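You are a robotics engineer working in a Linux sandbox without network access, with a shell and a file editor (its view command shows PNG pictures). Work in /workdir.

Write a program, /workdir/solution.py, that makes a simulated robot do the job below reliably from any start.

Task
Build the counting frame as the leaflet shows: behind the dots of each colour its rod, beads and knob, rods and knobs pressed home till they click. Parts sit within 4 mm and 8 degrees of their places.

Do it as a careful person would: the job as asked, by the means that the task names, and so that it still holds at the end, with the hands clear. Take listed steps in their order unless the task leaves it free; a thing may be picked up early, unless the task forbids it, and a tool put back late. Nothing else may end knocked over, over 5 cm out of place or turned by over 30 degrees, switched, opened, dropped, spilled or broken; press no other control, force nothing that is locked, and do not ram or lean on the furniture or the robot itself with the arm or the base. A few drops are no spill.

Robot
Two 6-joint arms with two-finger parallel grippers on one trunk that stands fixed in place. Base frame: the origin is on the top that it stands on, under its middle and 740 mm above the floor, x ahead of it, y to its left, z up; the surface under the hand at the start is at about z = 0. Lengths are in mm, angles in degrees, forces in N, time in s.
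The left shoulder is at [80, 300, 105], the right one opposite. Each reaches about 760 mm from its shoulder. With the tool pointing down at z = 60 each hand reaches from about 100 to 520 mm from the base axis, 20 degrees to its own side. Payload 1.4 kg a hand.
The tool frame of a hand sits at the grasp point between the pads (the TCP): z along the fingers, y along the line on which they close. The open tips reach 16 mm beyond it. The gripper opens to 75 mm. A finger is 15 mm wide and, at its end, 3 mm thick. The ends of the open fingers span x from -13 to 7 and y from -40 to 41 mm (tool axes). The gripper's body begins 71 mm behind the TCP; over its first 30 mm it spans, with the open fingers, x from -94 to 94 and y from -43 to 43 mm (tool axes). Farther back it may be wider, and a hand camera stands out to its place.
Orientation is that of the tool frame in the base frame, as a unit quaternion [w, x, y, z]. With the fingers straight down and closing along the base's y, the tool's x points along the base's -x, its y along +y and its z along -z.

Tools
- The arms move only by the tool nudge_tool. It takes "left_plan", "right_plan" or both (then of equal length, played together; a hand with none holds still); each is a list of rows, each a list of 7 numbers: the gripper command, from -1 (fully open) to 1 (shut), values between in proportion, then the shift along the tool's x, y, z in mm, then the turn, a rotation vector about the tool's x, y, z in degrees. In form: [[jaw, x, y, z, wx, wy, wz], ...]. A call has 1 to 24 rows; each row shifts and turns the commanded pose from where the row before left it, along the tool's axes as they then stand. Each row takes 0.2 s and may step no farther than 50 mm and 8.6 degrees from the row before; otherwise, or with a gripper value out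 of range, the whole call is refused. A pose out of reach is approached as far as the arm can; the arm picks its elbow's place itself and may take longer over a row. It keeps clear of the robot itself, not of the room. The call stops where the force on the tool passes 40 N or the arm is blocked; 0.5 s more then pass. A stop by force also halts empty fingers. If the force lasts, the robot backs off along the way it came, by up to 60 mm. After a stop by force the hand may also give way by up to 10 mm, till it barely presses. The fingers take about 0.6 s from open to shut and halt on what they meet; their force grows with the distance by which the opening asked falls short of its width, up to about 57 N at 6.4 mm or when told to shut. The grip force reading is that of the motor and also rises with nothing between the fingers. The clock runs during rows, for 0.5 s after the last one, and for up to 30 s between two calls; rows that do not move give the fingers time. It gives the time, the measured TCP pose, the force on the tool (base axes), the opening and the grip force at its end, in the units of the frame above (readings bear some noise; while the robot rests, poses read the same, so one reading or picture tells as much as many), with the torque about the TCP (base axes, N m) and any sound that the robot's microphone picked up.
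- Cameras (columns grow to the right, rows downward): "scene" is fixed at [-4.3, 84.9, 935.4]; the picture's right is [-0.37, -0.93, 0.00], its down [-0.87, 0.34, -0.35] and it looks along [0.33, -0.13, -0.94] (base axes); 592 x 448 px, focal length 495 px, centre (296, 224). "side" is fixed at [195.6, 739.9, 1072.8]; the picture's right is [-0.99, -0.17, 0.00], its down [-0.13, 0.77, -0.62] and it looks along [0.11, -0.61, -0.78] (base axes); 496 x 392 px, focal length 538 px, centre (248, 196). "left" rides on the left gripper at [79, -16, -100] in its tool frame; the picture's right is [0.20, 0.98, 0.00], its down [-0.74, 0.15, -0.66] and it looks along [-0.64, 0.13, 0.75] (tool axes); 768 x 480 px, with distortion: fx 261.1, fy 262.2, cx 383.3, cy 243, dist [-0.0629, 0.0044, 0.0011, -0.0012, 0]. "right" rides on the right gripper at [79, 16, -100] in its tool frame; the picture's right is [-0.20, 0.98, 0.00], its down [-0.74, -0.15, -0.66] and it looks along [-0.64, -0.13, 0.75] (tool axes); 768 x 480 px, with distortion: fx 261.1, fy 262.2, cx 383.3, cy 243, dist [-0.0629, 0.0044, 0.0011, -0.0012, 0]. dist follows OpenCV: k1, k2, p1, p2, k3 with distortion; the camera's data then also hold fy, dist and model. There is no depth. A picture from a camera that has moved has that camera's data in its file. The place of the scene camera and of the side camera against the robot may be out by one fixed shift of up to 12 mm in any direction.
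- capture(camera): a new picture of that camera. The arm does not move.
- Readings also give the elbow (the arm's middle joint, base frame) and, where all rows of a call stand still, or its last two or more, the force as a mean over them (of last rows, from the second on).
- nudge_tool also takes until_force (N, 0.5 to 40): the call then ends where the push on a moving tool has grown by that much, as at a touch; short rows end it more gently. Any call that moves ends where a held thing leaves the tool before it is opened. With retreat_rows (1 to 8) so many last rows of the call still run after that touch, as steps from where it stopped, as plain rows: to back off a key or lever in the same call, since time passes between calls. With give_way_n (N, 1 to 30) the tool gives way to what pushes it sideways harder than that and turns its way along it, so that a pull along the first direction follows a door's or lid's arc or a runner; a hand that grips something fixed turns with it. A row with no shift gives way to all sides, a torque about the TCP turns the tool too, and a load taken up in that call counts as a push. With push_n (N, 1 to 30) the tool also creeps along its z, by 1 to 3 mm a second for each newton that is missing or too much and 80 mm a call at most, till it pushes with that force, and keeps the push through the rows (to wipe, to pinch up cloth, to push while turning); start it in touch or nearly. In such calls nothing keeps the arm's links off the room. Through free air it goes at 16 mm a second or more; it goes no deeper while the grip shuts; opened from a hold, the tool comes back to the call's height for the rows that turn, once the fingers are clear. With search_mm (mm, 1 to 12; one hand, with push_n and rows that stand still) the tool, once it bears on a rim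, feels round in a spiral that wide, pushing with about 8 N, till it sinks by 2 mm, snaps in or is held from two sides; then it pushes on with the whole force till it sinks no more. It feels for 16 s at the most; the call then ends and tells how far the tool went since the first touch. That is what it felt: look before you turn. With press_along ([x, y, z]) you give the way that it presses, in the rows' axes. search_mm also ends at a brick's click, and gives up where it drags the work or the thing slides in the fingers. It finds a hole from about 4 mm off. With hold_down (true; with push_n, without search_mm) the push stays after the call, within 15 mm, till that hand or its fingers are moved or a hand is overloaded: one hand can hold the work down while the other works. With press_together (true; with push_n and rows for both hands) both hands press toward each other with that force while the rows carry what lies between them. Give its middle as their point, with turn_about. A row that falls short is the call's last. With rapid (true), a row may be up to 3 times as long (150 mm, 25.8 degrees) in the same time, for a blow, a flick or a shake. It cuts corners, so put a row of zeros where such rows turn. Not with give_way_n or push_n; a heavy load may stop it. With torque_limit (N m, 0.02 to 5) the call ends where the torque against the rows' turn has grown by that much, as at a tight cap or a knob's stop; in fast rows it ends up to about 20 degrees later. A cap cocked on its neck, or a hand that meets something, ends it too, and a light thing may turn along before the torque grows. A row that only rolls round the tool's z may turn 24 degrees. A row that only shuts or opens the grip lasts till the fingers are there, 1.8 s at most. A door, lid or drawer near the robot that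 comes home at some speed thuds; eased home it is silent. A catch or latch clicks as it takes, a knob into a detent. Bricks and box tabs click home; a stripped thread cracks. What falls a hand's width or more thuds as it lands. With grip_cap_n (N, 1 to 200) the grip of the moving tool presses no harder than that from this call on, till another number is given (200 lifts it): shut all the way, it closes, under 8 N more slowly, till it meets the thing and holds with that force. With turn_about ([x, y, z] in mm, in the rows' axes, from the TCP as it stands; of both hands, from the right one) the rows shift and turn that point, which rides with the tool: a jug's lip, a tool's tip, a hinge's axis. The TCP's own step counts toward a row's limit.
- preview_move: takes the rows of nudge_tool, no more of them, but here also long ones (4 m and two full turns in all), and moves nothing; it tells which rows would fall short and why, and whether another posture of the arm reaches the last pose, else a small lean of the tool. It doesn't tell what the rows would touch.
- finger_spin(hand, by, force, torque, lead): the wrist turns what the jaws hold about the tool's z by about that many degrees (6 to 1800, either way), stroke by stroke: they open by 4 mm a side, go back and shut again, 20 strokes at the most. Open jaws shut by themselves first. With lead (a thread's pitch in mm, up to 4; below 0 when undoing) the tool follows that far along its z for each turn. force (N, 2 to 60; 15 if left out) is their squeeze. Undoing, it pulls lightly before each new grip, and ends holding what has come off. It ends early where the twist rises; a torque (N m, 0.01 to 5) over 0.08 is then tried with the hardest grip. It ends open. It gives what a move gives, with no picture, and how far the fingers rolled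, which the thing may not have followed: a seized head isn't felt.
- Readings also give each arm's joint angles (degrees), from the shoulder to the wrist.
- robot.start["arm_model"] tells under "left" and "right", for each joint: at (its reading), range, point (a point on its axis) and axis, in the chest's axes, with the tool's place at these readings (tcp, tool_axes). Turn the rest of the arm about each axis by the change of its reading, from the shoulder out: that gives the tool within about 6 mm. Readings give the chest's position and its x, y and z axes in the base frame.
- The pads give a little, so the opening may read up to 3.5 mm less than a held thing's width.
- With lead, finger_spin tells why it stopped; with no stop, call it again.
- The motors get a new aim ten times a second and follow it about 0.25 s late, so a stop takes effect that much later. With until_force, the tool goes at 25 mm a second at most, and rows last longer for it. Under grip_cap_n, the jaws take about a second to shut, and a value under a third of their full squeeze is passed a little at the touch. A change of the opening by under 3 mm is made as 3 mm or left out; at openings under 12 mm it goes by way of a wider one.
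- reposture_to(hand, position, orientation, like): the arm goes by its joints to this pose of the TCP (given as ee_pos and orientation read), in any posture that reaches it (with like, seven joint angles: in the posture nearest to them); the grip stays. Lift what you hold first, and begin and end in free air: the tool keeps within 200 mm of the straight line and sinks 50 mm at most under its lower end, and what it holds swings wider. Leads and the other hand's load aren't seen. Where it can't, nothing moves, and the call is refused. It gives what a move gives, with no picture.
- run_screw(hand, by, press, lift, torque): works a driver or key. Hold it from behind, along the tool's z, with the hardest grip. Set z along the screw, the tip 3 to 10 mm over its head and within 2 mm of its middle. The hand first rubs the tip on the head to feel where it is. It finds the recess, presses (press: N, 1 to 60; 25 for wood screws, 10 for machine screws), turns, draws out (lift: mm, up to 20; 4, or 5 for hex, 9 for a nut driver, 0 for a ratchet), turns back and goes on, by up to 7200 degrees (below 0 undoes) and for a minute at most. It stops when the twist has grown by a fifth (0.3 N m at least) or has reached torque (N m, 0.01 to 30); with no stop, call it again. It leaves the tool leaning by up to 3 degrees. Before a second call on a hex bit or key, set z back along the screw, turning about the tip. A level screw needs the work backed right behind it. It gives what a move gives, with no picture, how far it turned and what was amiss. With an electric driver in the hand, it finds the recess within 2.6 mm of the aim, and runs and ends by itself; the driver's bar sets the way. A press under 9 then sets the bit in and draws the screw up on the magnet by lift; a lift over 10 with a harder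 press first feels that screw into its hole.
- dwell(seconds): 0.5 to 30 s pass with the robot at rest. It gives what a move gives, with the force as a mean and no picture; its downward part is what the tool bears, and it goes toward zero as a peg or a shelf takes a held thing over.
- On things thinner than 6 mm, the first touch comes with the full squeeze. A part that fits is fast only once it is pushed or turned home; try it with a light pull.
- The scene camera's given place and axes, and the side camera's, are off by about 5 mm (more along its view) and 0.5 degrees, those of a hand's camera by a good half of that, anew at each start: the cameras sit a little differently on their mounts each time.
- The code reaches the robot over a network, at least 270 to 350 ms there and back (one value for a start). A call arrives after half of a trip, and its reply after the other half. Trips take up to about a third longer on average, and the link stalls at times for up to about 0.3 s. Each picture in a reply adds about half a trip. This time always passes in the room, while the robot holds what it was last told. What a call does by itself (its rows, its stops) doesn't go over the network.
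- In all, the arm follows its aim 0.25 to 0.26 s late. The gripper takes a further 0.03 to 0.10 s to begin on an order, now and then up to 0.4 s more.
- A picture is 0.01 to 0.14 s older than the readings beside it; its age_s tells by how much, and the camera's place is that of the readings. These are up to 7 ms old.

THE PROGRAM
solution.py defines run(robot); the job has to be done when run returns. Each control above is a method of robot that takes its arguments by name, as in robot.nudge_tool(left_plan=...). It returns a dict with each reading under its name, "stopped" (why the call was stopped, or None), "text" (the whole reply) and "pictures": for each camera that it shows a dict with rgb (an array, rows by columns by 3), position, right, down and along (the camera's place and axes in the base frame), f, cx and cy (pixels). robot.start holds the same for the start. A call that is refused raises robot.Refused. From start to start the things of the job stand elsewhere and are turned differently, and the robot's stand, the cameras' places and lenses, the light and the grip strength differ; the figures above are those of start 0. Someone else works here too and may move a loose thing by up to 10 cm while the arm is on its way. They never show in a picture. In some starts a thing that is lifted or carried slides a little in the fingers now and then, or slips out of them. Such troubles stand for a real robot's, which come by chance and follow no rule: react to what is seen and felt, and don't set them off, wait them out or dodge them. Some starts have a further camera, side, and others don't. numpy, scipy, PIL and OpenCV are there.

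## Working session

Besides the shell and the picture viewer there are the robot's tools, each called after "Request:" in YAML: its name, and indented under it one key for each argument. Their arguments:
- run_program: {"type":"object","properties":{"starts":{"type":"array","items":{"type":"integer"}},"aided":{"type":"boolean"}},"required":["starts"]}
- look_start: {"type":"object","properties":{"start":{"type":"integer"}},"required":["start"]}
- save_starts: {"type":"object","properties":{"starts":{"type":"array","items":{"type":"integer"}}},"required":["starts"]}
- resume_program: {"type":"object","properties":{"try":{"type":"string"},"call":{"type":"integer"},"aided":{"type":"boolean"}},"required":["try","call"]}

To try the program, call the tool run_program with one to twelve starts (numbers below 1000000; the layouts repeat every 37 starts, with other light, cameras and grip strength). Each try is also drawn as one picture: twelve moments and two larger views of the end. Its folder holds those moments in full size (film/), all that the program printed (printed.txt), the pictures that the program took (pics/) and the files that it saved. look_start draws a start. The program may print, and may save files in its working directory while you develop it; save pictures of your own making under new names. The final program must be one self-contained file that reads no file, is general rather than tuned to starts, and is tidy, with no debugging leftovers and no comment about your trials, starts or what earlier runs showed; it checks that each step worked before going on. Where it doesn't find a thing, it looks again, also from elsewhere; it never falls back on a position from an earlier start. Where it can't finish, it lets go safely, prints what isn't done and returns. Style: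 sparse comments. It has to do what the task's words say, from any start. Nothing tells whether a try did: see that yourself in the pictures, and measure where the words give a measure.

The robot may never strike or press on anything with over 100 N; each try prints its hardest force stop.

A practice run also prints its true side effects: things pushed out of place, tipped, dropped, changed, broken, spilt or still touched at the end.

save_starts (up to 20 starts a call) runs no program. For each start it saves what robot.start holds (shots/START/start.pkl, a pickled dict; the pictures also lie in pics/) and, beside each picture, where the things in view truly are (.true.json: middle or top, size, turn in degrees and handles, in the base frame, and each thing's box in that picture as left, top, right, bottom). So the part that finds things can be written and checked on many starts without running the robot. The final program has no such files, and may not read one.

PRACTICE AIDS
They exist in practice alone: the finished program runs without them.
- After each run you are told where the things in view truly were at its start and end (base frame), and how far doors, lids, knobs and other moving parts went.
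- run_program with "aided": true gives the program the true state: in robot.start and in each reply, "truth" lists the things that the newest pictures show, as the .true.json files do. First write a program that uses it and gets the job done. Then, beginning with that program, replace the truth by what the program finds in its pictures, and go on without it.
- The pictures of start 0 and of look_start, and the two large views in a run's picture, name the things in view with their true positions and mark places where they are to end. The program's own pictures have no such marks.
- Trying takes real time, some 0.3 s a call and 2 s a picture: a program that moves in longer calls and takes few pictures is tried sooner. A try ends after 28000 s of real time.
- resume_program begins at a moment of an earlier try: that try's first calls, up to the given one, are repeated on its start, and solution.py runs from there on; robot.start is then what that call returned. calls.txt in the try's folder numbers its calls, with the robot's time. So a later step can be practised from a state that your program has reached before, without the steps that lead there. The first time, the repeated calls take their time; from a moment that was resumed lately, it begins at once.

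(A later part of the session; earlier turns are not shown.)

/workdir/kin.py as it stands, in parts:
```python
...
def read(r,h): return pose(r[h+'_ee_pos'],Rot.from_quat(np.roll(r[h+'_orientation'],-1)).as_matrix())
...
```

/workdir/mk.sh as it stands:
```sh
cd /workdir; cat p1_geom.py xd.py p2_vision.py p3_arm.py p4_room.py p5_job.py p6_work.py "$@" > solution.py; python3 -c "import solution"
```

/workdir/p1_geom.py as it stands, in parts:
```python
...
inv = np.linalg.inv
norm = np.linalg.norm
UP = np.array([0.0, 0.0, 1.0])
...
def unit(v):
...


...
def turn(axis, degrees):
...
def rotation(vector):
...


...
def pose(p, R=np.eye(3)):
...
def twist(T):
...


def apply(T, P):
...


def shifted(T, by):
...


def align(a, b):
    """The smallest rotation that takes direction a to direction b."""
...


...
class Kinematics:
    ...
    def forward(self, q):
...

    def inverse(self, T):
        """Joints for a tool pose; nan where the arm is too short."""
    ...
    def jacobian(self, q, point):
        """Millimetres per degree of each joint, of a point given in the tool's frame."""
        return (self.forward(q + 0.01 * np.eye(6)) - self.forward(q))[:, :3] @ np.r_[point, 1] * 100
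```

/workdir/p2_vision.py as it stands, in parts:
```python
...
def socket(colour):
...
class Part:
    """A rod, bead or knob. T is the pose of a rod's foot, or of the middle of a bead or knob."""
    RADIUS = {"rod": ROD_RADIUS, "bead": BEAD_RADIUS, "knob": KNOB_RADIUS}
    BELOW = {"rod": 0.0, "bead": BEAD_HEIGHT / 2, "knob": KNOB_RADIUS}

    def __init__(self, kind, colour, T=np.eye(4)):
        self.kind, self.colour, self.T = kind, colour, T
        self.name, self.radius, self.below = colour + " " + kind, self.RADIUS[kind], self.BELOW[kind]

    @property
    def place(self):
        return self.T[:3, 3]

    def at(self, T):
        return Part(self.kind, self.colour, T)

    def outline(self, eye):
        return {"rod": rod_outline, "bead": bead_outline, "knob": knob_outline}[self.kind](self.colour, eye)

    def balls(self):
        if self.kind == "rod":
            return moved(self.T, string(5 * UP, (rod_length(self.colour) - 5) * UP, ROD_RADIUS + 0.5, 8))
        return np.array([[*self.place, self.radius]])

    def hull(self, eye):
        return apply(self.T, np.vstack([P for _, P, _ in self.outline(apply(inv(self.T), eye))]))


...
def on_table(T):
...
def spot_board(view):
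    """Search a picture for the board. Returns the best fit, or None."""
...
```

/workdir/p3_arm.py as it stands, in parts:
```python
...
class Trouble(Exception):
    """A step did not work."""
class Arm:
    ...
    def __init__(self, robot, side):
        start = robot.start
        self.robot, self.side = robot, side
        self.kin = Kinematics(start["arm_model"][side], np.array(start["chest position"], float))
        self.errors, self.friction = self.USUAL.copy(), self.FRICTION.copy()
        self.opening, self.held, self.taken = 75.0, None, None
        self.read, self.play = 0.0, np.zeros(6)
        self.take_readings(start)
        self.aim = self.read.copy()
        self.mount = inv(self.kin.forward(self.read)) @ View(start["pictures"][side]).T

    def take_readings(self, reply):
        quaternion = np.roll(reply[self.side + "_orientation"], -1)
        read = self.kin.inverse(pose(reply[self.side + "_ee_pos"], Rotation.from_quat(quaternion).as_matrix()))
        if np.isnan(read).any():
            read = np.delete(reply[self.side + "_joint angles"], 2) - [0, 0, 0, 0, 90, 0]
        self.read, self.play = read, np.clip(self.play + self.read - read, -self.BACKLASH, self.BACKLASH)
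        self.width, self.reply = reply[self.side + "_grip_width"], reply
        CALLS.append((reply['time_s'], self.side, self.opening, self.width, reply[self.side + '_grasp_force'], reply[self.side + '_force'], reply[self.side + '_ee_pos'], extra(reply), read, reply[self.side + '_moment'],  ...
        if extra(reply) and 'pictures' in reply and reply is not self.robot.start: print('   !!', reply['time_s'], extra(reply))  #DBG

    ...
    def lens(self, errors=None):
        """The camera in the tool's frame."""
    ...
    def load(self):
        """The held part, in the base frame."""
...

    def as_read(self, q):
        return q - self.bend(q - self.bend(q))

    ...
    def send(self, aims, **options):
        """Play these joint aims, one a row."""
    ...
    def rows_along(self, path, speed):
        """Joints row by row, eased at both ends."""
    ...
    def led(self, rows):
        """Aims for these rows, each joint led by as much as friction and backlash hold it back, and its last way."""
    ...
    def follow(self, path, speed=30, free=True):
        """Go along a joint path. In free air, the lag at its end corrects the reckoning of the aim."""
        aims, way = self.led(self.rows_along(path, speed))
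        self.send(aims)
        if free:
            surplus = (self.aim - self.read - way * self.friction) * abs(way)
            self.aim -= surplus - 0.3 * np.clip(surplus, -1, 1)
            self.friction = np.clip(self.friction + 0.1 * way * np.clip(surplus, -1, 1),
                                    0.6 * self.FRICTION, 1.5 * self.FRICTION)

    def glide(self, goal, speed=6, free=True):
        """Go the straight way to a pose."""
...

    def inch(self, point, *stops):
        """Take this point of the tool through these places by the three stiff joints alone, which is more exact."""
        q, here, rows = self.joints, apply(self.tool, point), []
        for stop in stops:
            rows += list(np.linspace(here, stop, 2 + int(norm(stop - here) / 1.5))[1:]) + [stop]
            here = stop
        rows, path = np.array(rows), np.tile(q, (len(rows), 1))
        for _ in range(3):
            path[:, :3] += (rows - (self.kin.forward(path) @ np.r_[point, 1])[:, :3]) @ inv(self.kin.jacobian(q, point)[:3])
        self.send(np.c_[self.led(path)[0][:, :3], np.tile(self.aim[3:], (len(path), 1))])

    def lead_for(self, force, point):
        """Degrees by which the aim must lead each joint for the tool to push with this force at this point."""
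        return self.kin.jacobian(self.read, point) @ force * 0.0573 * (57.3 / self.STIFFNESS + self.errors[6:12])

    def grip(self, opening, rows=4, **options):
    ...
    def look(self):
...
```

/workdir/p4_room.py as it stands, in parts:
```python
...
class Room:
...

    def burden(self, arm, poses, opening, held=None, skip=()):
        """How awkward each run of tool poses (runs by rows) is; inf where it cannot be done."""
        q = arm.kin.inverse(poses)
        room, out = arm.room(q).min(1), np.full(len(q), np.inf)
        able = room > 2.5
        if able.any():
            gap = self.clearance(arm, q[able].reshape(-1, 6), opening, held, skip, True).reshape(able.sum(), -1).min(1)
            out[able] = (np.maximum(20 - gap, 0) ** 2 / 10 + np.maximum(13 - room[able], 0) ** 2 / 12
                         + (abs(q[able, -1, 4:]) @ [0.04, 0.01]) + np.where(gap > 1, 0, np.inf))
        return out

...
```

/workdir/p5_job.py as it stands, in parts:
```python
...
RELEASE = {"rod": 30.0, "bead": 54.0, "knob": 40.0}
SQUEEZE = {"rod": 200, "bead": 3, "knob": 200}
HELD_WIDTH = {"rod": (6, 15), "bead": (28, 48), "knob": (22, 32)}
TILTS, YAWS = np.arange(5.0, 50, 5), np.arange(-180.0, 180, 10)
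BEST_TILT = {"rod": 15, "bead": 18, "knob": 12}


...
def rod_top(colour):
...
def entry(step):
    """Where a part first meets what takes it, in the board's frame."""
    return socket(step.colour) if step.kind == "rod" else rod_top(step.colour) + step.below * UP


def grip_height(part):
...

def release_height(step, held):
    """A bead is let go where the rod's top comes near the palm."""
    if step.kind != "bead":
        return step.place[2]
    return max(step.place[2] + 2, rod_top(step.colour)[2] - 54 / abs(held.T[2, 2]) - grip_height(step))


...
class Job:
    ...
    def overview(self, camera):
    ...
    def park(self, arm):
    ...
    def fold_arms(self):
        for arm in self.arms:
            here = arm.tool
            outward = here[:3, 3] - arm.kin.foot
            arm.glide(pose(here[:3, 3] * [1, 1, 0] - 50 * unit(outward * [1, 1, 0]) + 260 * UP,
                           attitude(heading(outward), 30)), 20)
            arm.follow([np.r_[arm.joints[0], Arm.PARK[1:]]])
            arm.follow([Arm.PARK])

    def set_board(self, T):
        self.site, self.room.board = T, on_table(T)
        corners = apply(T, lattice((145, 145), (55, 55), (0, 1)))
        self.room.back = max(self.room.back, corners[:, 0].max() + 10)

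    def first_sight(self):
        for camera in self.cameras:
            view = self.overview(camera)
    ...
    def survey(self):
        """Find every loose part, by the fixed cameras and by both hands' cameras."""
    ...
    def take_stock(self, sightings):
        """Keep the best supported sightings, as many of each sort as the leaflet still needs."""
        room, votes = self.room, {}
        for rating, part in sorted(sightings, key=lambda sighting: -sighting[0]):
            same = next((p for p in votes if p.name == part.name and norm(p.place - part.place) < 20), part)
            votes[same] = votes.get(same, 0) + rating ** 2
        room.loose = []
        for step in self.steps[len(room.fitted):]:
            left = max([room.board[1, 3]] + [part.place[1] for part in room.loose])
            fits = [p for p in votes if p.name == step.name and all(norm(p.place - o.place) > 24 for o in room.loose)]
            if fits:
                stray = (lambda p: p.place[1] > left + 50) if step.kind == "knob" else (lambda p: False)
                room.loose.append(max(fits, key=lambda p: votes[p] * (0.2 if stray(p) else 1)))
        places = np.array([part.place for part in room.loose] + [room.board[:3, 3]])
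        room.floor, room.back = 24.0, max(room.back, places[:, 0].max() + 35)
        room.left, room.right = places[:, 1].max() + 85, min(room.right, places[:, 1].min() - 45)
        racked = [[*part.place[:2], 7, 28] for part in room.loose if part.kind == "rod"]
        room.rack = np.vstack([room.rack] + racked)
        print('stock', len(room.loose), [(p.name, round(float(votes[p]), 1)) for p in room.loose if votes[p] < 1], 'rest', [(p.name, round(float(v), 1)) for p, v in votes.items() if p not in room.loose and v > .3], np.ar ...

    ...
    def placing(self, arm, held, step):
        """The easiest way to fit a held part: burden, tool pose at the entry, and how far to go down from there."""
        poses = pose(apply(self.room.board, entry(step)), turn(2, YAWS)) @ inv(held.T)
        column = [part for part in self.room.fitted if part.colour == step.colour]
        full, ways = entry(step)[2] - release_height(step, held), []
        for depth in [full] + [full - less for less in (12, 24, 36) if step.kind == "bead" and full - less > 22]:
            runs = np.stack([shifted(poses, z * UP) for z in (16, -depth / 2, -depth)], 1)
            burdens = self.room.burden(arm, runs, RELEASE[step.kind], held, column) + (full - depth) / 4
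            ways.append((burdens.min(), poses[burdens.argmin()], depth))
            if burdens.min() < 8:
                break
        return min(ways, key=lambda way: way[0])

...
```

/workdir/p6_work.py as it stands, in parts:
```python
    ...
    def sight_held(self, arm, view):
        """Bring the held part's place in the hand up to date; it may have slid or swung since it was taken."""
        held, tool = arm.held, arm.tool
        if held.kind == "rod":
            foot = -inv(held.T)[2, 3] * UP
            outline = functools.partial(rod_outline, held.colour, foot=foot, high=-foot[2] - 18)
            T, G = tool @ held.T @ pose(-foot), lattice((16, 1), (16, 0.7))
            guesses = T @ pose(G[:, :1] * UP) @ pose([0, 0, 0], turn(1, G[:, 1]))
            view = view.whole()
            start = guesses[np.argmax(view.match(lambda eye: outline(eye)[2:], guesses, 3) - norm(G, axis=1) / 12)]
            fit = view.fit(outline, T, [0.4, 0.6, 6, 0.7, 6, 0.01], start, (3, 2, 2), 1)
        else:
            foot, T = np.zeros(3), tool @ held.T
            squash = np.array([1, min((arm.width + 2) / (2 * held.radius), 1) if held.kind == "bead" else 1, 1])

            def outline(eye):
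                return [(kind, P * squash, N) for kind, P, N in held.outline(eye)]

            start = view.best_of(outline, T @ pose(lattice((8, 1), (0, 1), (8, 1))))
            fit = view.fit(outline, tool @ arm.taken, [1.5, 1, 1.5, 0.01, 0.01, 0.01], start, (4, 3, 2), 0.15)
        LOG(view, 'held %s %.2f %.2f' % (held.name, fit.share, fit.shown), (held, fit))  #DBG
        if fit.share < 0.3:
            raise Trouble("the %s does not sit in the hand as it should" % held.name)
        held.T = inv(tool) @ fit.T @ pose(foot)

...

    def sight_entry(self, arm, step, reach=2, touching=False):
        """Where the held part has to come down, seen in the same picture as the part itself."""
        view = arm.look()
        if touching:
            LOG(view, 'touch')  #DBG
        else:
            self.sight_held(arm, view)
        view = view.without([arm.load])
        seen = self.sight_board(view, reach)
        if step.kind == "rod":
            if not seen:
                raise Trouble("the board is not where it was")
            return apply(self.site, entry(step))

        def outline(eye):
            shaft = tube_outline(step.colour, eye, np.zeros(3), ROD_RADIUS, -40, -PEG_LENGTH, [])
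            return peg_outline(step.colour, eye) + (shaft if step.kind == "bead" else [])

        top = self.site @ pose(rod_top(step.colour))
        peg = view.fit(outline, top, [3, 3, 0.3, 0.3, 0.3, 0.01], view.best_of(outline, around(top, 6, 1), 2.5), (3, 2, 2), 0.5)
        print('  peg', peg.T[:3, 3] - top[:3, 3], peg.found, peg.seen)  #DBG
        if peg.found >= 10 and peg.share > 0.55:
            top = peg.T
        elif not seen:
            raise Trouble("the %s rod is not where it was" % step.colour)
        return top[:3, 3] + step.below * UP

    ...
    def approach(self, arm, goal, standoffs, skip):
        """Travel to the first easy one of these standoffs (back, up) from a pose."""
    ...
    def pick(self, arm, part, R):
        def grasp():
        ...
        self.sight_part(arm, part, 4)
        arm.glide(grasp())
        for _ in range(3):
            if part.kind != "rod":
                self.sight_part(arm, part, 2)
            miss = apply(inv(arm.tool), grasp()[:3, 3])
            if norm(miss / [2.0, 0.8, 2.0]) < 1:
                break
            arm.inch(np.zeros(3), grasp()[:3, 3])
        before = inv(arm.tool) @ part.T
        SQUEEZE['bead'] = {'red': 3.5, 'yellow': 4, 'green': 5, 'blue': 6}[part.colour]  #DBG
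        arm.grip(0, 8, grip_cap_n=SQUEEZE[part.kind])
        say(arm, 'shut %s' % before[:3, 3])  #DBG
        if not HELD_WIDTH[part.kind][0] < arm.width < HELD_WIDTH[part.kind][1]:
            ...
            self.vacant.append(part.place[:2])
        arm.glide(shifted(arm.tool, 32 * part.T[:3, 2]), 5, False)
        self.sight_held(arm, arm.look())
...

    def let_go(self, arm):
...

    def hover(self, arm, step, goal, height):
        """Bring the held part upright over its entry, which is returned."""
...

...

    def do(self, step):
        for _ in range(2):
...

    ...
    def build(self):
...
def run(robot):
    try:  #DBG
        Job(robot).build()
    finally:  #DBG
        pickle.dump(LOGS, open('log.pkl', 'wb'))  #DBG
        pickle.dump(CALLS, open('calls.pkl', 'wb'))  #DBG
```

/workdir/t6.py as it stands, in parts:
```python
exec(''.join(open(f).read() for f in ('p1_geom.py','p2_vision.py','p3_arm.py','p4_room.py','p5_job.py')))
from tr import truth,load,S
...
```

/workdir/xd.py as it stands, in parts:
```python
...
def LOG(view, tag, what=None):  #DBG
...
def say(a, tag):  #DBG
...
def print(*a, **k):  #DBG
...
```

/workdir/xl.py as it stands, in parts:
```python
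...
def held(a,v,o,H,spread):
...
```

```bash
cd /workdir && rm -f debug.txt && sed -i "s/^OUT = .*/OUT = open('debug.txt', 'a') if __name__ not in ('solution', '__main__', 'dbg') else None  #DBG/" xd.py && python3 t10.py 22 0 0 420 6
```

```text
   4.4 l [-0.18 -0.46 -0.23 -0.56  0.19  0.01] [-0.16 -0.23 -0.07  0.49 -0.63  0.02] [-0.03 -0.23 -0.16 -1.05  0.82 -0.01] [-9. 82. 76.]
  27.0 l [-0.43  0.59  0.01  0.51 -0.7   0.25] [-0.06  0.35  0.2   0.02 -0.14  0.38] [-0.37  0.24 -0.19  0.49 -0.56 -0.13] [-3. 74. 75.]
  58.6 l [ 0.3   1.17 -1.44  0.22 -0.5  -0.7 ] [-0.08  0.2   0.01 -1.25 -0.36 -0.46] [ 0.38  0.97 -1.45  1.47 -0.14 -0.24] [18. 57. 67.]
  84.6 r [ 0.07  0.65 -0.52 -0.42 -0.13  0.54] [ 0.36 -0.22 -0.72 -5.1   0.63 -0.07] [-0.29  0.87  0.2   4.68 -0.75  0.61] [-3. 77. 65.]
 115.1 r [-0.4  -0.52  0.65 -0.45  0.5   0.61] [-0.41  0.24  0.87  4.93 -0.76  0.12] [ 0.01 -0.75 -0.22 -5.39  1.26  0.49] [-8. 85. 59.]
 144.8 l [-0.04 -0.27 -0.36  0.44 -0.    0.43] [ 0.23 -0.66 -1.49 -5.83  2.27 -0.69] [-0.27  0.4   1.12  6.28 -2.27  1.12] [-19.  92.  75.]
 171.4 l [-0.13 -0.02 -0.54 -0.33  0.01  0.48] [ 0.24 -0.71 -1.53 -8.98  1.11 -0.49] [-0.37  0.69  1.    8.65 -1.1   0.97] [-27.  73.  60.]
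 194.5 r [-0.3  -0.12 -0.64  0.45  0.66  0.28] [ 0.01 -0.3  -0.59 -1.68 -1.69  0.95] [-0.31  0.18 -0.05  2.12  2.36 -0.67] [-12.  92.  75.]
 226.9 r [ 0.36 -0.28  0.19 -0.09 -0.62 -0.07] [-0.1   0.11  0.29  1.11  0.2   0.15] [ 0.45 -0.39 -0.1  -1.2  -0.81 -0.22] [-10. 124.  61.]
 261.1 l [-0.49  0.25  0.74  0.25  0.44 -0.45] [-0.17  0.03 -0.39 -2.51 -0.09 -0.66] [-0.32  0.22  1.13  2.76  0.53  0.22] [-5. 97. 74.]
 287.4 l [-0.39  0.25  0.39  0.04  0.76 -0.41] [0.31 0.28 0.25 0.98 0.28 0.16] [-0.7  -0.03  0.14 -0.94  0.49 -0.57] [52. 41. 78.]
 320.3 l [-0.85 -0.16 -0.82 -0.28  1.42  0.73] [ 0.49 -0.34 -0.31 -0.8   2.5  -0.57] [-1.34  0.18 -0.52  0.52 -1.08  1.3 ] [-28.  74.  60.]
 342.3 r [-0.25 -0.58 -0.43  0.56  0.09  0.28] [-0.2   0.77  1.79 12.13 -0.45  0.1 ] [ -0.05  -1.35  -2.22 -11.57   0.54   0.18] [23. 57. 74.]
 360.2 r [-0.18 -0.43  0.3  -0.31  0.06  0.13] [-0.11 -0.06  0.45  3.56 -0.39  0.22] [-0.06 -0.37 -0.16 -3.87  0.46 -0.09] [ 3. 94. 67.]
 378.4 r [-0.07  1.4  -0.14 -0.36 -0.19  0.03] [-0.22  0.21 -0.74 -6.92 -0.89  0.05] [ 0.14  1.19  0.6   6.55  0.7  -0.02] [ 5. 92. 68.]
 396.7 r [ 0.19 -0.6   0.69 -0.66 -0.34  0.07] [ 0.35  0.42  1.69  9.42  1.49 -0.41] [ -0.16  -1.02  -1.   -10.09  -1.82   0.48] [ 2. 98. 64.]
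 414.6 r [ 0.02  0.61 -0.74  0.67  0.06  0.26] [-0.1  -0.49 -1.18 -5.48 -0.17  0.21] [0.12 1.1  0.45 6.15 0.23 0.05] [ 3. 94. 67.]
 433.1 r [ 0.32  0.57 -0.52  0.35 -0.5  -0.23] [ 0.29 -0.23 -0.91 -5.13  1.33 -0.59] [ 0.03  0.8   0.39  5.49 -1.83  0.37] [ 3. 93. 68.]
 450.1 r [-0.21  0.47  0.47 -0.42  0.42  0.28] [-0.39  0.39  0.32 -0.52 -1.63  0.6 ] [ 0.18  0.09  0.15  0.1   2.05 -0.32] [ 3. 93. 68.]
 470.8 r [-0.04  1.35 -0.27 -0.3  -0.25 -0.08] [-0.01 -0.07 -1.06 -7.57  0.2  -0.22] [-0.03  1.42  0.79  7.27 -0.45  0.13] [ -4. 103.  59.]
 491.7 r [ 0.11  0.54 -0.68 -0.29 -0.18 -0.03] [ 0.03 -0.5  -1.11 -5.23 -0.03 -0.09] [ 0.08  1.04  0.43  4.94 -0.16  0.06] [ -5. 104.  59.]
 513.6 r [ 0.25 -0.49  0.61 -0.49 -0.47 -0.09] [ 0.14  0.22  0.77  3.84  0.53 -0.29] [ 0.11 -0.71 -0.16 -4.34 -1.    0.2 ] [ -6. 104.  59.]
 533.1 r [ 0.08  0.56 -0.97  0.95  0.07  0.18] [-0.05 -0.52 -1.13 -5.   -0.34  0.33] [ 0.13  1.08  0.16  5.95  0.42 -0.15] [ 2. 95. 65.]
 555.6 r [ 0.14  0.66 -0.98  0.75  0.02  0.1 ] [-0.09 -0.1  -0.9  -5.79 -0.61  0.3 ] [ 0.23  0.76 -0.08  6.54  0.63 -0.2 ] [ 2. 95. 66.]
 577.9 r [ 0.18  0.32 -0.07  0.05 -0.25  0.15] [ 0.07  0.06 -0.03 -0.2   0.23  0.17] [ 0.11  0.25 -0.04  0.25 -0.48 -0.02] [ 3. 93. 67.]
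 601.0 r [-0.01  0.53 -0.72  0.6   0.   -0.11] [ 0.03 -0.53 -1.09 -4.38  0.01  0.18] [-0.04  1.06  0.37  4.98 -0.01 -0.28] [ 2. 94. 66.]
 624.3 r [-0.18  0.42 -0.23  0.33  0.26  0.14] [-0.11 -0.44 -1.31 -6.97 -0.47  0.31] [-0.07  0.85  1.09  7.3   0.73 -0.17] [ 2. 94. 66.]
 650.8 r [ 0.11 -0.92  0.68 -0.76 -0.28 -0.39] [ 0.11  0.24  0.73  3.5   0.59 -0.4 ] [-0.   -1.16 -0.05 -4.26 -0.87  0.01] [ 4. 96. 65.]
 670.2 r [-0.36  0.51 -0.53 -1.3   0.18  0.18] [-0.2  -0.23 -1.01 -6.83 -0.62  0.19] [-0.16  0.74  0.48  5.53  0.8  -0.01] [17. 79. 78.]
 694.4 r [-0.34  0.63 -0.45  0.55  0.63  0.35] [-0.1  -0.36 -0.94 -4.79 -0.53  0.69] [-0.24  0.99  0.49  5.34  1.16 -0.34] [12. 83. 76.]
 718.4 r [-0.27  0.66 -1.14  1.37  0.27  0.17] [ 0.06 -0.52 -1.17 -5.48  0.39 -0.17] [-0.32  1.18  0.04  6.86 -0.12  0.33] [ 3. 93. 67.]
 744.6 r [-0.03 -0.33  0.12 -0.34 -0.08 -0.21] [-0.1   0.17  1.38  8.56 -0.7   0.36] [ 0.07 -0.5  -1.25 -8.9   0.61 -0.57] [ 3. 97. 64.]
 763.9 r [-0.24  0.91  0.11 -1.19  0.15  0.09] [-0.08  0.01 -0.64 -5.89 -0.39  0.52] [-0.17  0.9   0.76  4.7   0.54 -0.43] [16. 80. 77.]
 786.9 r [-0.01  0.58 -0.36  0.56  0.31 -0.19] [ 0.1  -0.27 -0.7  -3.61  0.56 -0.25] [-0.1   0.86  0.34  4.17 -0.24  0.06] [12. 82. 76.]
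 811.7 r [-0.24  0.26 -0.43  0.63  0.14 -0.22] [-0.09 -0.12 -0.4  -2.05 -0.24 -0.11] [-0.15  0.38 -0.03  2.68  0.37 -0.1 ] [ 3. 94. 67.]
 837.7 r [-0.23 -0.39  1.98 -2.02  0.04 -0.15] [ 0.03  1.17  1.7   4.35 -0.04  0.01] [-0.26 -1.56  0.28 -6.37  0.08 -0.16] [ 2. 95. 66.]
 854.6 r [ 0.31 -0.07  1.36  0.72 -0.23 -0.21] [-0.09  0.64  1.26  5.3  -0.56  0.21] [ 0.4  -0.71  0.11 -4.58  0.33 -0.42] [ 4. 93. 66.]
 873.1 r [ 0.39  0.26  1.21  0.93 -0.35 -0.12] [-0.03  0.79  1.18  3.74 -0.34  0.09] [ 0.42 -0.53  0.03 -2.81 -0.01 -0.21] [ 4. 93. 66.]
 891.7 r [ 0.37 -0.07  1.02  0.92 -0.22 -0.28] [ 0.15  0.77  1.56  6.9   0.36 -0.14] [ 0.21 -0.84 -0.54 -5.98 -0.58 -0.14] [ 4. 94. 66.]
 910.1 r [ 0.29 -0.07  1.37  0.66 -0.29 -0.39] [ 0.01  0.89  1.6   6.13  0.04 -0.13] [ 0.27 -0.96 -0.22 -5.48 -0.33 -0.26] [ 4. 93. 66.]
 928.6 r [ 0.32  0.46  1.06  1.08 -0.17 -0.07] [ 0.18  1.18  2.12  8.51  0.67 -0.3 ] [ 0.14 -0.72 -1.07 -7.42 -0.84  0.23] [ 4. 94. 66.]
 946.8 r [ 0.23  0.04  0.96  0.98  0.2  -0.05] [ 0.25  0.4   0.83  3.73  1.08 -0.52] [-0.02 -0.36  0.13 -2.75 -0.88  0.47] [ 4. 94. 66.]
 965.4 r [0.26 0.01 0.87 0.76 0.64 0.02] [ 0.23  0.63  1.16  4.76  1.07 -0.35] [ 0.03 -0.62 -0.29 -4.   -0.43  0.37] [ 4. 93. 66.]
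 984.1 r [ 0.02  0.51 -0.49  0.38  0.44  0.02] [-0.01 -0.45 -1.12 -5.45  0.11  0.2 ] [ 0.03  0.96  0.62  5.83  0.32 -0.18] [ 5. 90. 69.]
1000.4 r [-0.14  2.16  2.73 -0.67  0.26  0.29] [ 0.17  2.74  2.45  1.26  0.68 -0.11] [-0.31 -0.58  0.27 -1.93 -0.43  0.4 ] [ 4. 96. 65.]
1013.7 r [-0.21  8.02  7.5   0.01  1.62  0.09] [ 0.12  7.65  6.24 -0.87  1.41 -0.02] [-0.33  0.37  1.26  0.88  0.21  0.11] [ 5. 97. 64.]
1045.4 l [-0.29 -0.96  0.88 -0.41  0.59 -0.2 ] [-0.14  0.35  1.27  8.09 -0.12  0.22] [-0.15 -1.31 -0.39 -8.5   0.72 -0.43] [20. 77. 77.]
1074.5 r [ 0.1  -0.14  0.04 -0.05 -0.81  1.03] [ 0.54 -0.24 -0.97 -4.63 -0.59  1.4 ] [-0.44  0.1   1.02  4.58 -0.22 -0.37] [-16.  93.  79.]
1105.4 r [ 0.13 -0.48  0.3  -0.37  0.23  0.15] [-0.25  0.34  1.03  5.1  -0.87  0.33] [ 0.38 -0.82 -0.72 -5.47  1.1  -0.19] [ 2. 95. 66.]
1123.7 r [-0.23  0.55 -0.34 -0.48  0.18  0.35] [-0.23 -0.1  -0.52 -3.7  -0.93  0.41] [ 0.    0.66  0.18  3.23  1.11 -0.06] [ 3. 94. 66.]
1140.1 r [-0.24 -0.14  0.48  0.22 -0.19 -0.29] [-0.26  0.22  0.82  4.7  -1.1   0.17] [ 0.02 -0.36 -0.34 -4.48  0.92 -0.46] [ 1. 95. 66.]
1159.6 r [-0.01  1.31  0.16 -0.83 -0.05  0.21] [-0.06  0.48 -0.5  -7.08 -0.34 -0.03] [0.05 0.83 0.66 6.25 0.29 0.24] [ 4. 94. 66.]
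1177.9 r [ 0.07 -0.89  1.09 -1.2  -0.42 -0.07] [ 0.31  0.18  0.87  4.94  1.21 -0.61] [-0.25 -1.06  0.22 -6.15 -1.64  0.54] [ 2. 97. 63.]
1194.7 r [-0.21  0.54 -0.82  0.71  0.42  0.29] [-0.1  -0.39 -0.83 -3.5  -0.22  0.04] [-0.11  0.93  0.01  4.21  0.64  0.25] [ 2. 95. 65.]
1214.8 r [ 0.01 -0.51  0.62 -0.67 -0.07 -0.25] [ 0.08  0.13  0.69  3.88  0.22 -0.09] [-0.07 -0.64 -0.07 -4.55 -0.29 -0.17] [ -6. 105.  58.]
1234.2 r [ 0.03  0.74 -0.94  0.89  0.02  0.05] [-0.2  -0.47 -1.06 -4.55 -0.96  0.21] [ 0.22  1.21  0.12  5.45  0.98 -0.16] [ 1. 96. 64.]
1256.0 r [-0.19  1.35  0.35 -0.39  0.33  0.21] [-0.14  0.42 -0.51 -6.36 -0.72  0.61] [-0.04  0.93  0.86  5.97  1.04 -0.4 ] [ 2. 96. 64.]
1279.1 r [-0.13  0.77  0.97 -0.76  0.28  0.24] [-0.32  0.41 -0.38 -5.48 -1.08  0.43] [ 0.19  0.36  1.35  4.71  1.36 -0.2 ] [ 1. 97. 64.]
1297.1 r [ 0.19  0.44  0.66  1.03 -0.09 -0.16] [ 0.43  0.51  0.59  1.09  1.65 -0.38] [-0.24 -0.07  0.07 -0.06 -1.74  0.22] [ -7. 107.  56.]
1316.9 r [-0.25  1.04  0.09 -0.78 -0.27  0.23] [-0.2   0.1  -0.43 -3.91 -0.94  0.49] [-0.06  0.94  0.52  3.13  0.67 -0.27] [ -5. 104.  57.]
1337.8 r [-0.36  0.83 -0.5  -0.15 -0.28 -0.03] [-0.02 -0.15 -0.74 -4.93 -0.25  0.3 ] [-0.34  0.98  0.24  4.78 -0.03 -0.33] [ -7. 105.  57.]
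1360.0 r [-0.12 -0.9   1.12 -1.01  0.1   0.07] [-0.16  0.61  1.72  8.24 -0.67  0.68] [ 0.04 -1.51 -0.6  -9.25  0.77 -0.61] [ -7. 105.  57.]
1379.2 r [-0.1   0.69 -0.79  0.68  0.38  0.1 ] [ 0.03 -0.51 -0.98 -3.72 -0.06  0.15] [-0.13  1.2   0.19  4.4   0.44 -0.06] [ 1. 96. 64.]
1405.7 r [ 0.07 -0.77  0.78 -0.87 -0.17 -0.29] [ 0.24  0.14  1.01  6.    1.15 -0.37] [-0.17 -0.92 -0.23 -6.88 -1.32  0.08] [ 2. 99. 62.]
1424.5 r [-0.02  0.51 -0.23 -1.66  0.27  0.09] [-0.06 -0.35 -1.19 -7.36 -0.19  0.  ] [0.04 0.86 0.96 5.69 0.45 0.09] [16. 81. 76.]
1448.3 r [ 0.29  0.42 -0.03  0.22 -0.32 -0.15] [ 0.35 -0.06 -0.52 -3.59  1.49 -0.39] [-0.06  0.48  0.49  3.8  -1.81  0.24] [10. 85. 74.]
1472.3 r [ 0.35  0.3  -0.48  0.7  -0.52 -0.29] [ 0.1  -0.42 -1.07 -5.19  0.43 -0.23] [ 0.25  0.72  0.59  5.89 -0.94 -0.06] [ 3. 94. 66.]
1498.2 r [ 0.34 -0.85  0.97 -1.08 -0.49 -0.57] [ 0.15  0.24  0.77  3.69  0.52 -0.49] [ 0.19 -1.09  0.2  -4.77 -1.01 -0.08] [ 3. 97. 63.]
1518.1 r [-0.3   0.29 -0.17 -1.79  0.2  -0.34] [-0.08 -0.47 -1.26 -7.2   0.02  0.17] [-0.22  0.76  1.09  5.41  0.18 -0.51] [16. 80. 76.]
1542.2 r [-0.07  0.39 -0.01  0.21  0.1  -0.23] [ 0.14 -0.19 -0.93 -5.7   0.65 -0.4 ] [-0.21  0.58  0.92  5.91 -0.55  0.17] [12. 83. 75.]
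```

```bash
cd /workdir && mkdir -p bak && cp p*.py bak/ && python3 - <<'E'
import re
def sub(f,a,b,n=1):
    s=open(f).read(); assert s.count(a)>=1,(f,a); open(f,'w').write(s.replace(a,b,n))
sub('p1_geom.py','''        return (self.forward(q + 0.01 * np.eye(6)) - self.forward(q))[:, :3] @ np.r_[point, 1] * 100''',
'''        q = q[..., None, :]
        return (self.forward(q + 0.01 * np.eye(6)) - self.forward(q))[..., :3, :] @ np.r_[point, 1] * 100''')
sub('p2_vision.py','''    def at(self, T):''','''    @property
    def tip(self):
        return apply(self.T, -self.below * UP)

    def at(self, T):''')
sub('p3_arm.py','''        self.opening, self.held, self.taken = 75.0, None, None
''','''        self.opening, self.held, self.taken, self.clicked = 75.0, None, None, False
''')
sub('p3_arm.py','''        self.width, self.reply = reply[self.side + "_grip_width"], reply
''','''        self.width, self.reply = reply[self.side + "_grip_width"], reply
        self.clicked |= any("heard" in line and "snap" in line for line in reply.get("text", "").splitlines())
''')
sub('p3_arm.py','''    def as_read(self, q):''','''    def carrying(self, T):
        """The tool pose that puts the held part's lower end at this pose."""
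        return T @ pose(self.held.below * UP) @ inv(self.held.T)

    def as_read(self, q):''')
sub('p3_arm.py','''        """Go along a joint path. In free air, the lag at its end corrects the reckoning of the aim."""
        aims, way = self.led(self.rows_along(path, speed))
        self.send(aims)
        if free:
            surplus = (self.aim - self.read - way * self.friction) * abs(way)
            self.aim -= surplus - 0.3 * np.clip(surplus, -1, 1)
            self.friction = np.clip(self.friction + 0.1 * way * np.clip(surplus, -1, 1),
                                    0.6 * self.FRICTION, 1.5 * self.FRICTION)
''','''        """Go along a joint path. free: it ends in free air."""
        aims, way = self.led(self.rows_along(path, speed))
        self.send(aims)
        if free:
            self.reckon(way)

    def reckon(self, way):
        """In free air a joint trails its aim by its friction alone, which corrects the reckoning of both."""
        surplus = (self.aim - self.read - way * self.friction) * abs(way)
        lag = self.aim - self.read - surplus + 0.3 * np.clip(surplus, -1, 1)
        self.aim = self.read + np.clip(lag, -1.4 * self.friction, 1.4 * self.friction)
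        self.friction = np.clip(self.friction + 0.1 * way * np.clip(surplus, -1, 1), 0.6 * self.FRICTION, 1.5 * self.FRICTION)
''')
sub('p3_arm.py','def inch(self, point, *stops):','def inch(self, point, stops, free=False):')
sub('p3_arm.py','''        self.send(np.c_[self.led(path)[0][:, :3], np.tile(self.aim[3:], (len(path), 1))])
''','''        aims, way = self.led(path)
        self.send(np.c_[aims[:, :3], np.tile(self.aim[3:], (len(path), 1))])
        if free:
            self.reckon(way * [1, 1, 1, 0, 0, 0])
''')
sub('p3_arm.py','''    def lead_for(self, force, point):''','''    def lead_for(self, q, force, point):''')
sub('p3_arm.py','self.kin.jacobian(self.read, point) @ force','self.kin.jacobian(q, point) @ force')
sub('p4_room.py','''    def burden(self, arm, poses, opening, held=None, skip=()):
        """How awkward each run of tool poses (runs by rows) is; inf where it cannot be done."""
        q = arm.kin.inverse(poses)
        room, out = arm.room(q).min(1), np.full(len(q), np.inf)
''','''    def burden(self, arm, poses, opening, held=None, skip=(), push=0):
        """How awkward each run of tool poses (runs by rows) is, with a push at its end; inf where it cannot be done."""
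        q = arm.kin.inverse(poses)
        room, out = arm.room(q).min(1), np.full(len(q), np.inf)
        if push:
            room = np.minimum(room, arm.room(q[:, -1] + arm.lead_for(q[:, -1], -push * UP, np.zeros(3))) + 5)
''')
sub('p5_job.py','"bead": 3,','"bead": 5,')
sub('p5_job.py','''BEST_TILT = {"rod": 15, "bead": 18, "knob": 12}
''','''BEST_TILT = {"rod": 18, "bead": 18, "knob": 10}
LEAN = {"rod": 7.0, "bead": 0.0, "knob": -9.0}
''')
sub('p5_job.py','''    """Where a part first meets what takes it, in the board's frame."""
    return socket(step.colour) if step.kind == "rod" else rod_top(step.colour) + step.below * UP
''','''    """Where a part's lower end first meets what takes it, in the board's frame."""
    return socket(step.colour) if step.kind == "rod" else rod_top(step.colour)
''')
sub('p5_job.py','''def release_height(step, held):
    """A bead is let go where the rod's top comes near the palm."""
    if step.kind != "bead":
        return step.place[2]
    return max(step.place[2] + 2, rod_top(step.colour)[2] - 54 / abs(held.T[2, 2]) - grip_height(step))
''','''def full_depth(step, held):
    """How far a part is taken down from its entry. A bead is let go where the rod's top comes near the palm."""
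    depth = entry(step)[2] - step.tip[2]
    if step.kind != "bead":
        return depth
    return min(depth - 2, 54 / abs(held.T[2, 2]) + grip_height(step) + step.below)
''')
sub('p5_job.py','''        """The easiest way to fit a held part: burden, tool pose at the entry, and how far to go down from there."""
        poses = pose(apply(self.room.board, entry(step)), turn(2, YAWS)) @ inv(held.T)
        column = [part for part in self.room.fitted if part.colour == step.colour]
        full, ways = entry(step)[2] - release_height(step, held), []
        for depth in [full] + [full - less for less in (12, 24, 36) if step.kind == "bead" and full - less > 22]:
            runs = np.stack([shifted(poses, z * UP) for z in (16, -depth / 2, -depth)], 1)
            burdens = self.room.burden(arm, runs, RELEASE[step.kind], held, column) + (full - depth) / 4
            ways.append((burdens.min(), poses[burdens.argmin()], depth))
''','''        """The easiest way to fit a held part: burden, yaw of the hand, and how far to go down from the entry."""
        entries = pose(apply(self.room.board, entry(step)), turn(2, YAWS))
        hold = pose(held.below * UP) @ inv(held.T)
        column = [part for part in self.room.fitted if part.colour == step.colour]
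        full, lean, ways = full_depth(step, held), LEAN[step.kind], []
        for depth in [full] + [full - less for less in (12, 24, 36) if step.kind == "bead" and full - less > 22]:
            stages = [pose(14 * UP, turn(1, lean)), pose(0 * UP, turn(1, lean)) if lean else pose(-depth / 2 * UP), pose(-depth * UP)]
            runs = entries[:, None] @ np.array(stages) @ hold
            burdens = self.room.burden(arm, runs, RELEASE[step.kind], held, column, 25 * bool(lean)) + (full - depth) / 4
            ways.append((burdens.min(), YAWS[burdens.argmin()], depth))
''')
sub('p5_job.py','''        room.left, room.right = places[:, 1].max() + 85, min(room.right, places[:, 1].min() - 45)
''','''        room.right = min(room.right, places[:, 1].min() - 45)
        if not room.fitted:
            room.left = places[:, 1].max() + 85
''')
s=open('p6_work.py').read()
a=s.index('    def hover(self');b=s.index('    def do(self')
s=s[:a]+'''    def hover(self, arm, step, E, offset):
        """Bring the held part to this offset from its entry E, which is sighted anew and returned."""
        for rise in (6, 0):
            arm.glide(arm.carrying(E @ pose(offset + rise * UP, turn(1, LEAN[step.kind]))))
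            E = self.sight_entry(arm, step, E)
            print('  hover', apply(inv(E), arm.load.tip) - offset - rise * UP)  #DBG
        return E

    def slide_in(self, arm, step, E):
        """Touch down leaning, short of the opening, slide on till the edge drops in, and straighten up.

        Returns the entry as the part has found it."""
        bias = np.zeros(3)
        for _ in range(10):
            start = bias + [-3.5, 0, 0]
            E = self.hover(arm, step, E, start + 6 * UP)
            arm.inch(arm.held.tip, apply(E, [start + 3 * UP, start - 2 * UP]))
            E = self.sight_entry(arm, step, E, touching=True)
            # One picture tells least along the line of sight; the height of the touch makes up for that.
            sight = E[:3, :3].T @ (arm.load.tip - apply(arm.tool, arm.lens()[:3, 3]))
            miss = apply(inv(E), arm.load.tip)
            bias = sight * miss[2] / sight[2]
            miss -= bias
            print('  touch', miss, 'level', bias[2], 'F', arm.reply[arm.side + '_force'])  #DBG
            if miss[0] < 1 and abs(miss[1]) < 3.2:
                way = E[:3, :3] @ unit(np.array([max(-miss[0], 2.5), -miss[1], 0]))
                arm.inch(arm.held.tip, arm.load.tip + [-1.5 * UP, (norm(miss) + 7) * way - 3.5 * UP])
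                print('  slid', apply(inv(self.sight_entry(arm, step, E, touching=True)), arm.load.tip) - bias, 'F', arm.reply[arm.side + '_force'])  #DBG
                arm.glide(arm.carrying(pose(arm.load.tip + way - 8 * UP, E[:3, :3])), 2, False)
                E = self.sight_entry(arm, step, E, 3, True)
                miss = apply(inv(E), arm.load.tip) - bias
                print('  END', step.kind, miss, 'F', arm.reply[arm.side + '_force'], 'IN' if arm.clicked or miss[2] < -4 and norm(miss[:2]) < 6 else '--')  #DBG
                if arm.clicked or miss[2] < -4 and norm(miss[:2]) < 6:
                    return E @ pose(bias + miss * [1, 1, 0])
                bias += sight * miss[2] / sight[2]
            bias *= min(1, 6 / max(norm(bias), 1))
            arm.glide(shifted(arm.tool, (7 - miss[2]) * UP), 3)
        raise Trouble("the %s does not find its way in" % step.name)

    def press_home(self, arm, seat):
        """Raise the push step by step, swaying a little against jamming, till the part clicks."""
        def aims(swings):
            return arm.as_read(arm.kin.inverse(arm.carrying(seat @ pose([0, 0, 0], rotation(swings)))))

        arm.glide(arm.carrying(seat), 2, False)
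        push, last = arm.lead_for(arm.joints, -seat[:3, 2], arm.held.tip), 0
        with contextlib.suppress(Trouble):
            for force, sway in ((8, 0), (14, 0), (20, 0), (20, 1.2), (26, 1), (26, 2), (33, 1), (33, 2)):
                if not arm.clicked:
                    s = np.linspace(0, 1, 24 if sway else 8)
                    swings = sway * np.sin(np.pi * s[:, None]) * np.c_[np.cos(15 * s), np.sin(15 * s), 0 * s]
                    arm.send(aims(swings) + np.interp(s, [-0.1, 0.6], [last, force])[:, None] * push)
                    last = force
                    say(arm, '  press %d %.1f' % (force, sway))  #DBG
            arm.send(np.linspace(arm.aim, aims(np.zeros(3)), 8))
        return arm.clicked

    def fit(self, arm, step):
        burden, yaw, depth = self.placing(arm, arm.held, step)
        if np.isinf(burden):
            raise Trouble("no room to fit the %s" % step.name)
        column = [part for part in self.room.fitted if part.colour == step.colour]
        E = pose(apply(self.room.board, entry(step)), turn(2, yaw))
        self.approach(arm, arm.carrying(E @ pose([0, 0, 0], turn(1, LEAN[step.kind]))),
                      [(55, 30), (30, 26), (0, 24), (0, 16)], column)
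        E, arm.clicked = self.sight_entry(arm, step, E, 5), False
        print('  fit burden %.0f yaw %.0f' % (burden, yaw), arm.joints)  #DBG
        if step.kind == "bead":
            E = self.hover(arm, step, E, 6 * UP)
            arm.inch(arm.held.tip, apply(E, [4 * UP, -8 * UP]))
            print('  thread', apply(inv(self.sight_entry(arm, step, E, 3)), arm.load.tip))  #DBG
            arm.glide(arm.carrying(E @ pose(-depth * UP)), 3, False)
            say(arm, '  down %s' % (apply(inv(E), arm.load.tip) + depth * UP))  #DBG
            LOG(arm.look(), 'down')  #DBG
        else:
            E = self.slide_in(arm, step, E)
            if not self.press_home(arm, E @ pose(-depth * UP)):
                self.let_go(arm)
                raise Trouble("the %s did not click" % step.name)
            print('  home', apply(inv(E), arm.load.tip) + depth * UP)  #DBG
        self.let_go(arm)
        self.room.fitted.append(step)
        LOG(arm.look(), 'let go ' + step.name, (step, type('F', (), dict(T=self.site @ step.T))))  #DBG

'''+s[b:]
open('p6_work.py','w').write(s)
sub('p6_work.py','def sight_entry(self, arm, step, reach=2, touching=False):','def sight_entry(self, arm, step, E, reach=2, touching=False):')
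sub('p6_work.py','''        """Where the held part has to come down, seen in the same picture as the part itself."""''','''        """The entry E anew, seen in the same picture as the held part. Its x is the way that the camera looks."""''')
sub('p6_work.py','''        if step.kind == "rod":
            if not seen:
                raise Trouble("the board is not where it was")
            return apply(self.site, entry(step))
''','''        axes = align(E[:3, 2], self.site[:3, 2]) @ E[:3, :3]
        if step.kind == "rod":
            if not seen:
                raise Trouble("the board is not where it was")
            return pose(apply(self.site, entry(step)), axes)
''')
sub('p6_work.py','return top[:3, 3] + step.below * UP','return pose(top[:3, 3], axes)')
sub('p6_work.py',"arm.inch(np.zeros(3), grasp()[:3, 3])","arm.inch(np.zeros(3), [grasp()[:3, 3]], True)")
sub('p6_work.py',"        SQUEEZE['bead'] = {'red': 3.5, 'yellow': 4, 'green': 5, 'blue': 6}[part.colour]  #DBG\n","")
sub('p6_work.py',"arm.glide(shifted(arm.tool, 32 * part.T[:3, 2]), 5, False)","arm.glide(shifted(arm.tool, 32 * part.T[:3, 2]), 5)")
sub('p6_work.py','''            foot = -inv(held.T)[2, 3] * UP
''','''            foot = -inv(arm.taken)[2, 3] * UP
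''')
sub('p6_work.py','T, G = tool @ held.T @ pose(-foot)','T, G = tool @ arm.taken @ pose(-foot)')
sub('p6_work.py','''        for arm in self.arms:
            if arm.held:
                try:
                    self.sight_held(arm, arm.look())
                except Trouble:
                    self.let_go(arm)
            elif arm.opening < 20:
                arm.grip(50)
        self.survey()
''','''        for arm in self.arms:
            if arm.held and arm.width < HELD_WIDTH[arm.held.kind][0]:
                arm.held = None
            if not arm.held and arm.opening < 20:
                arm.grip(50)
        if any(arm.held for arm in self.arms):
            for arm in self.arms:
                self.park(arm)
            fit = spot_board(self.overview(self.cameras[0]))
            print('  board again', fit and twist(inv(self.room.board) @ fit.T))  #DBG
            if fit:
                self.set_board(on_table(fit.T))
        else:
            self.survey()
''')
sub('p6_work.py','''        Job(robot).build()
''','''        Job(robot).build()
    except Trouble as trouble:  #DBG
        print('Not done', trouble)  #DBG
''')
E
sh mk.sh; cat t6.py; grep -n "extra(reply)" p3_arm.py | cut -c1-80; python3 - <<'E'
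import pickle
C=pickle.load(open('/workdir/runs/021_start0/calls.pkl','rb'))
print(set(str(c[7]) for c in C))
E
```

```text
exec(''.join(open(f).read() for f in ('p1_geom.py','p2_vision.py','p3_arm.py','p4_room.py','p5_job.py')))
from tr import truth,load,S
import sys,time
def mock(s):
    class R: start=load(s)
    J=Job(R);T=truth(s);b=[t for t in T if 'frame base' in t['name']][0];room=J.room;room.back=0
    J.set_board(flat(*b['centre'][:2],b['yaw']));c={t['name']:np.array(t['centre']) for t in T}
    if not('yellow rod' in c and 'green rod' in c or 'yellow rod' in c and 'red rod' in c): return None
    y=c['yellow rod'];d=(c['red rod']-y)/2 if 'red rod' in c else (c['green rod']-y)/3;d[2]=0
    L=[Part('rod',k,pose([*(y+d*i)[:2],9])) for i,k in enumerate(('yellow','blue','red','green'))]
    L+=[Part('bead',t['name'].split()[0],pose(t['centre'])) for t in T if 'bead' in t['name']]
    u=unit(d);w=np.cross(u,UP)
    for k,(i,j) in dict(yellow=(32,70),green=(32,137),blue=(112,70),red=(112,137)).items(): L.append(Part('knob',k,pose([*(y+u*i+w*j)[:2],19.6])))
    v=View(R.start['pictures']['scene']);f=spot_board(v)
    if f: v.T=shifted(v.T,room.board[:3,3]-f.T[:3,3])
    room.right=spot_wall(v,room.board)
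    if room.right<-790: room.right=0
    import io
    with contextlib.redirect_stdout(io.StringIO()): J.take_stock([(1,p) for p in L])
    return J
if __name__=='__main__':
  for s in (12,31,28,15,27,4)[int(sys.argv[1])::2]:
    J=mock(s)
    if not J: continue
    out=[];t0=time.time();gap=round(min(p.place[1] for p in J.room.loose)-J.room.right)
    for st in J.steps:
        o=J.choose(st)
        if np.isinf(o[0]): out.append(st.colour[0]+st.kind[0]+':NONE');p=[p for p in J.room.loose if p.name==st.name][0]
        else:
            p=o[2]
            if o[0]>19: out.append('%s%s:%s%d(%d)%s'%(st.colour[0],st.kind[0],o[1].side[0],round(angle(o[3][:,2],-UP)),o[0],'via' if o[4] else ''))
        J.room.loose.remove(p);J.room.fitted.append(st);J.vacant+=[p.place[:2]]*(p.kind=='bead')
    if out: print(s,gap,*out)
38:        CALLS.append((reply['time_s'], self.side, self.opening, self.width, r
39:        if extra(reply) and 'pictures' in reply and reply is not self.robot.s
{"['heard: snap']", '[]', "['heard: thud']"}
```

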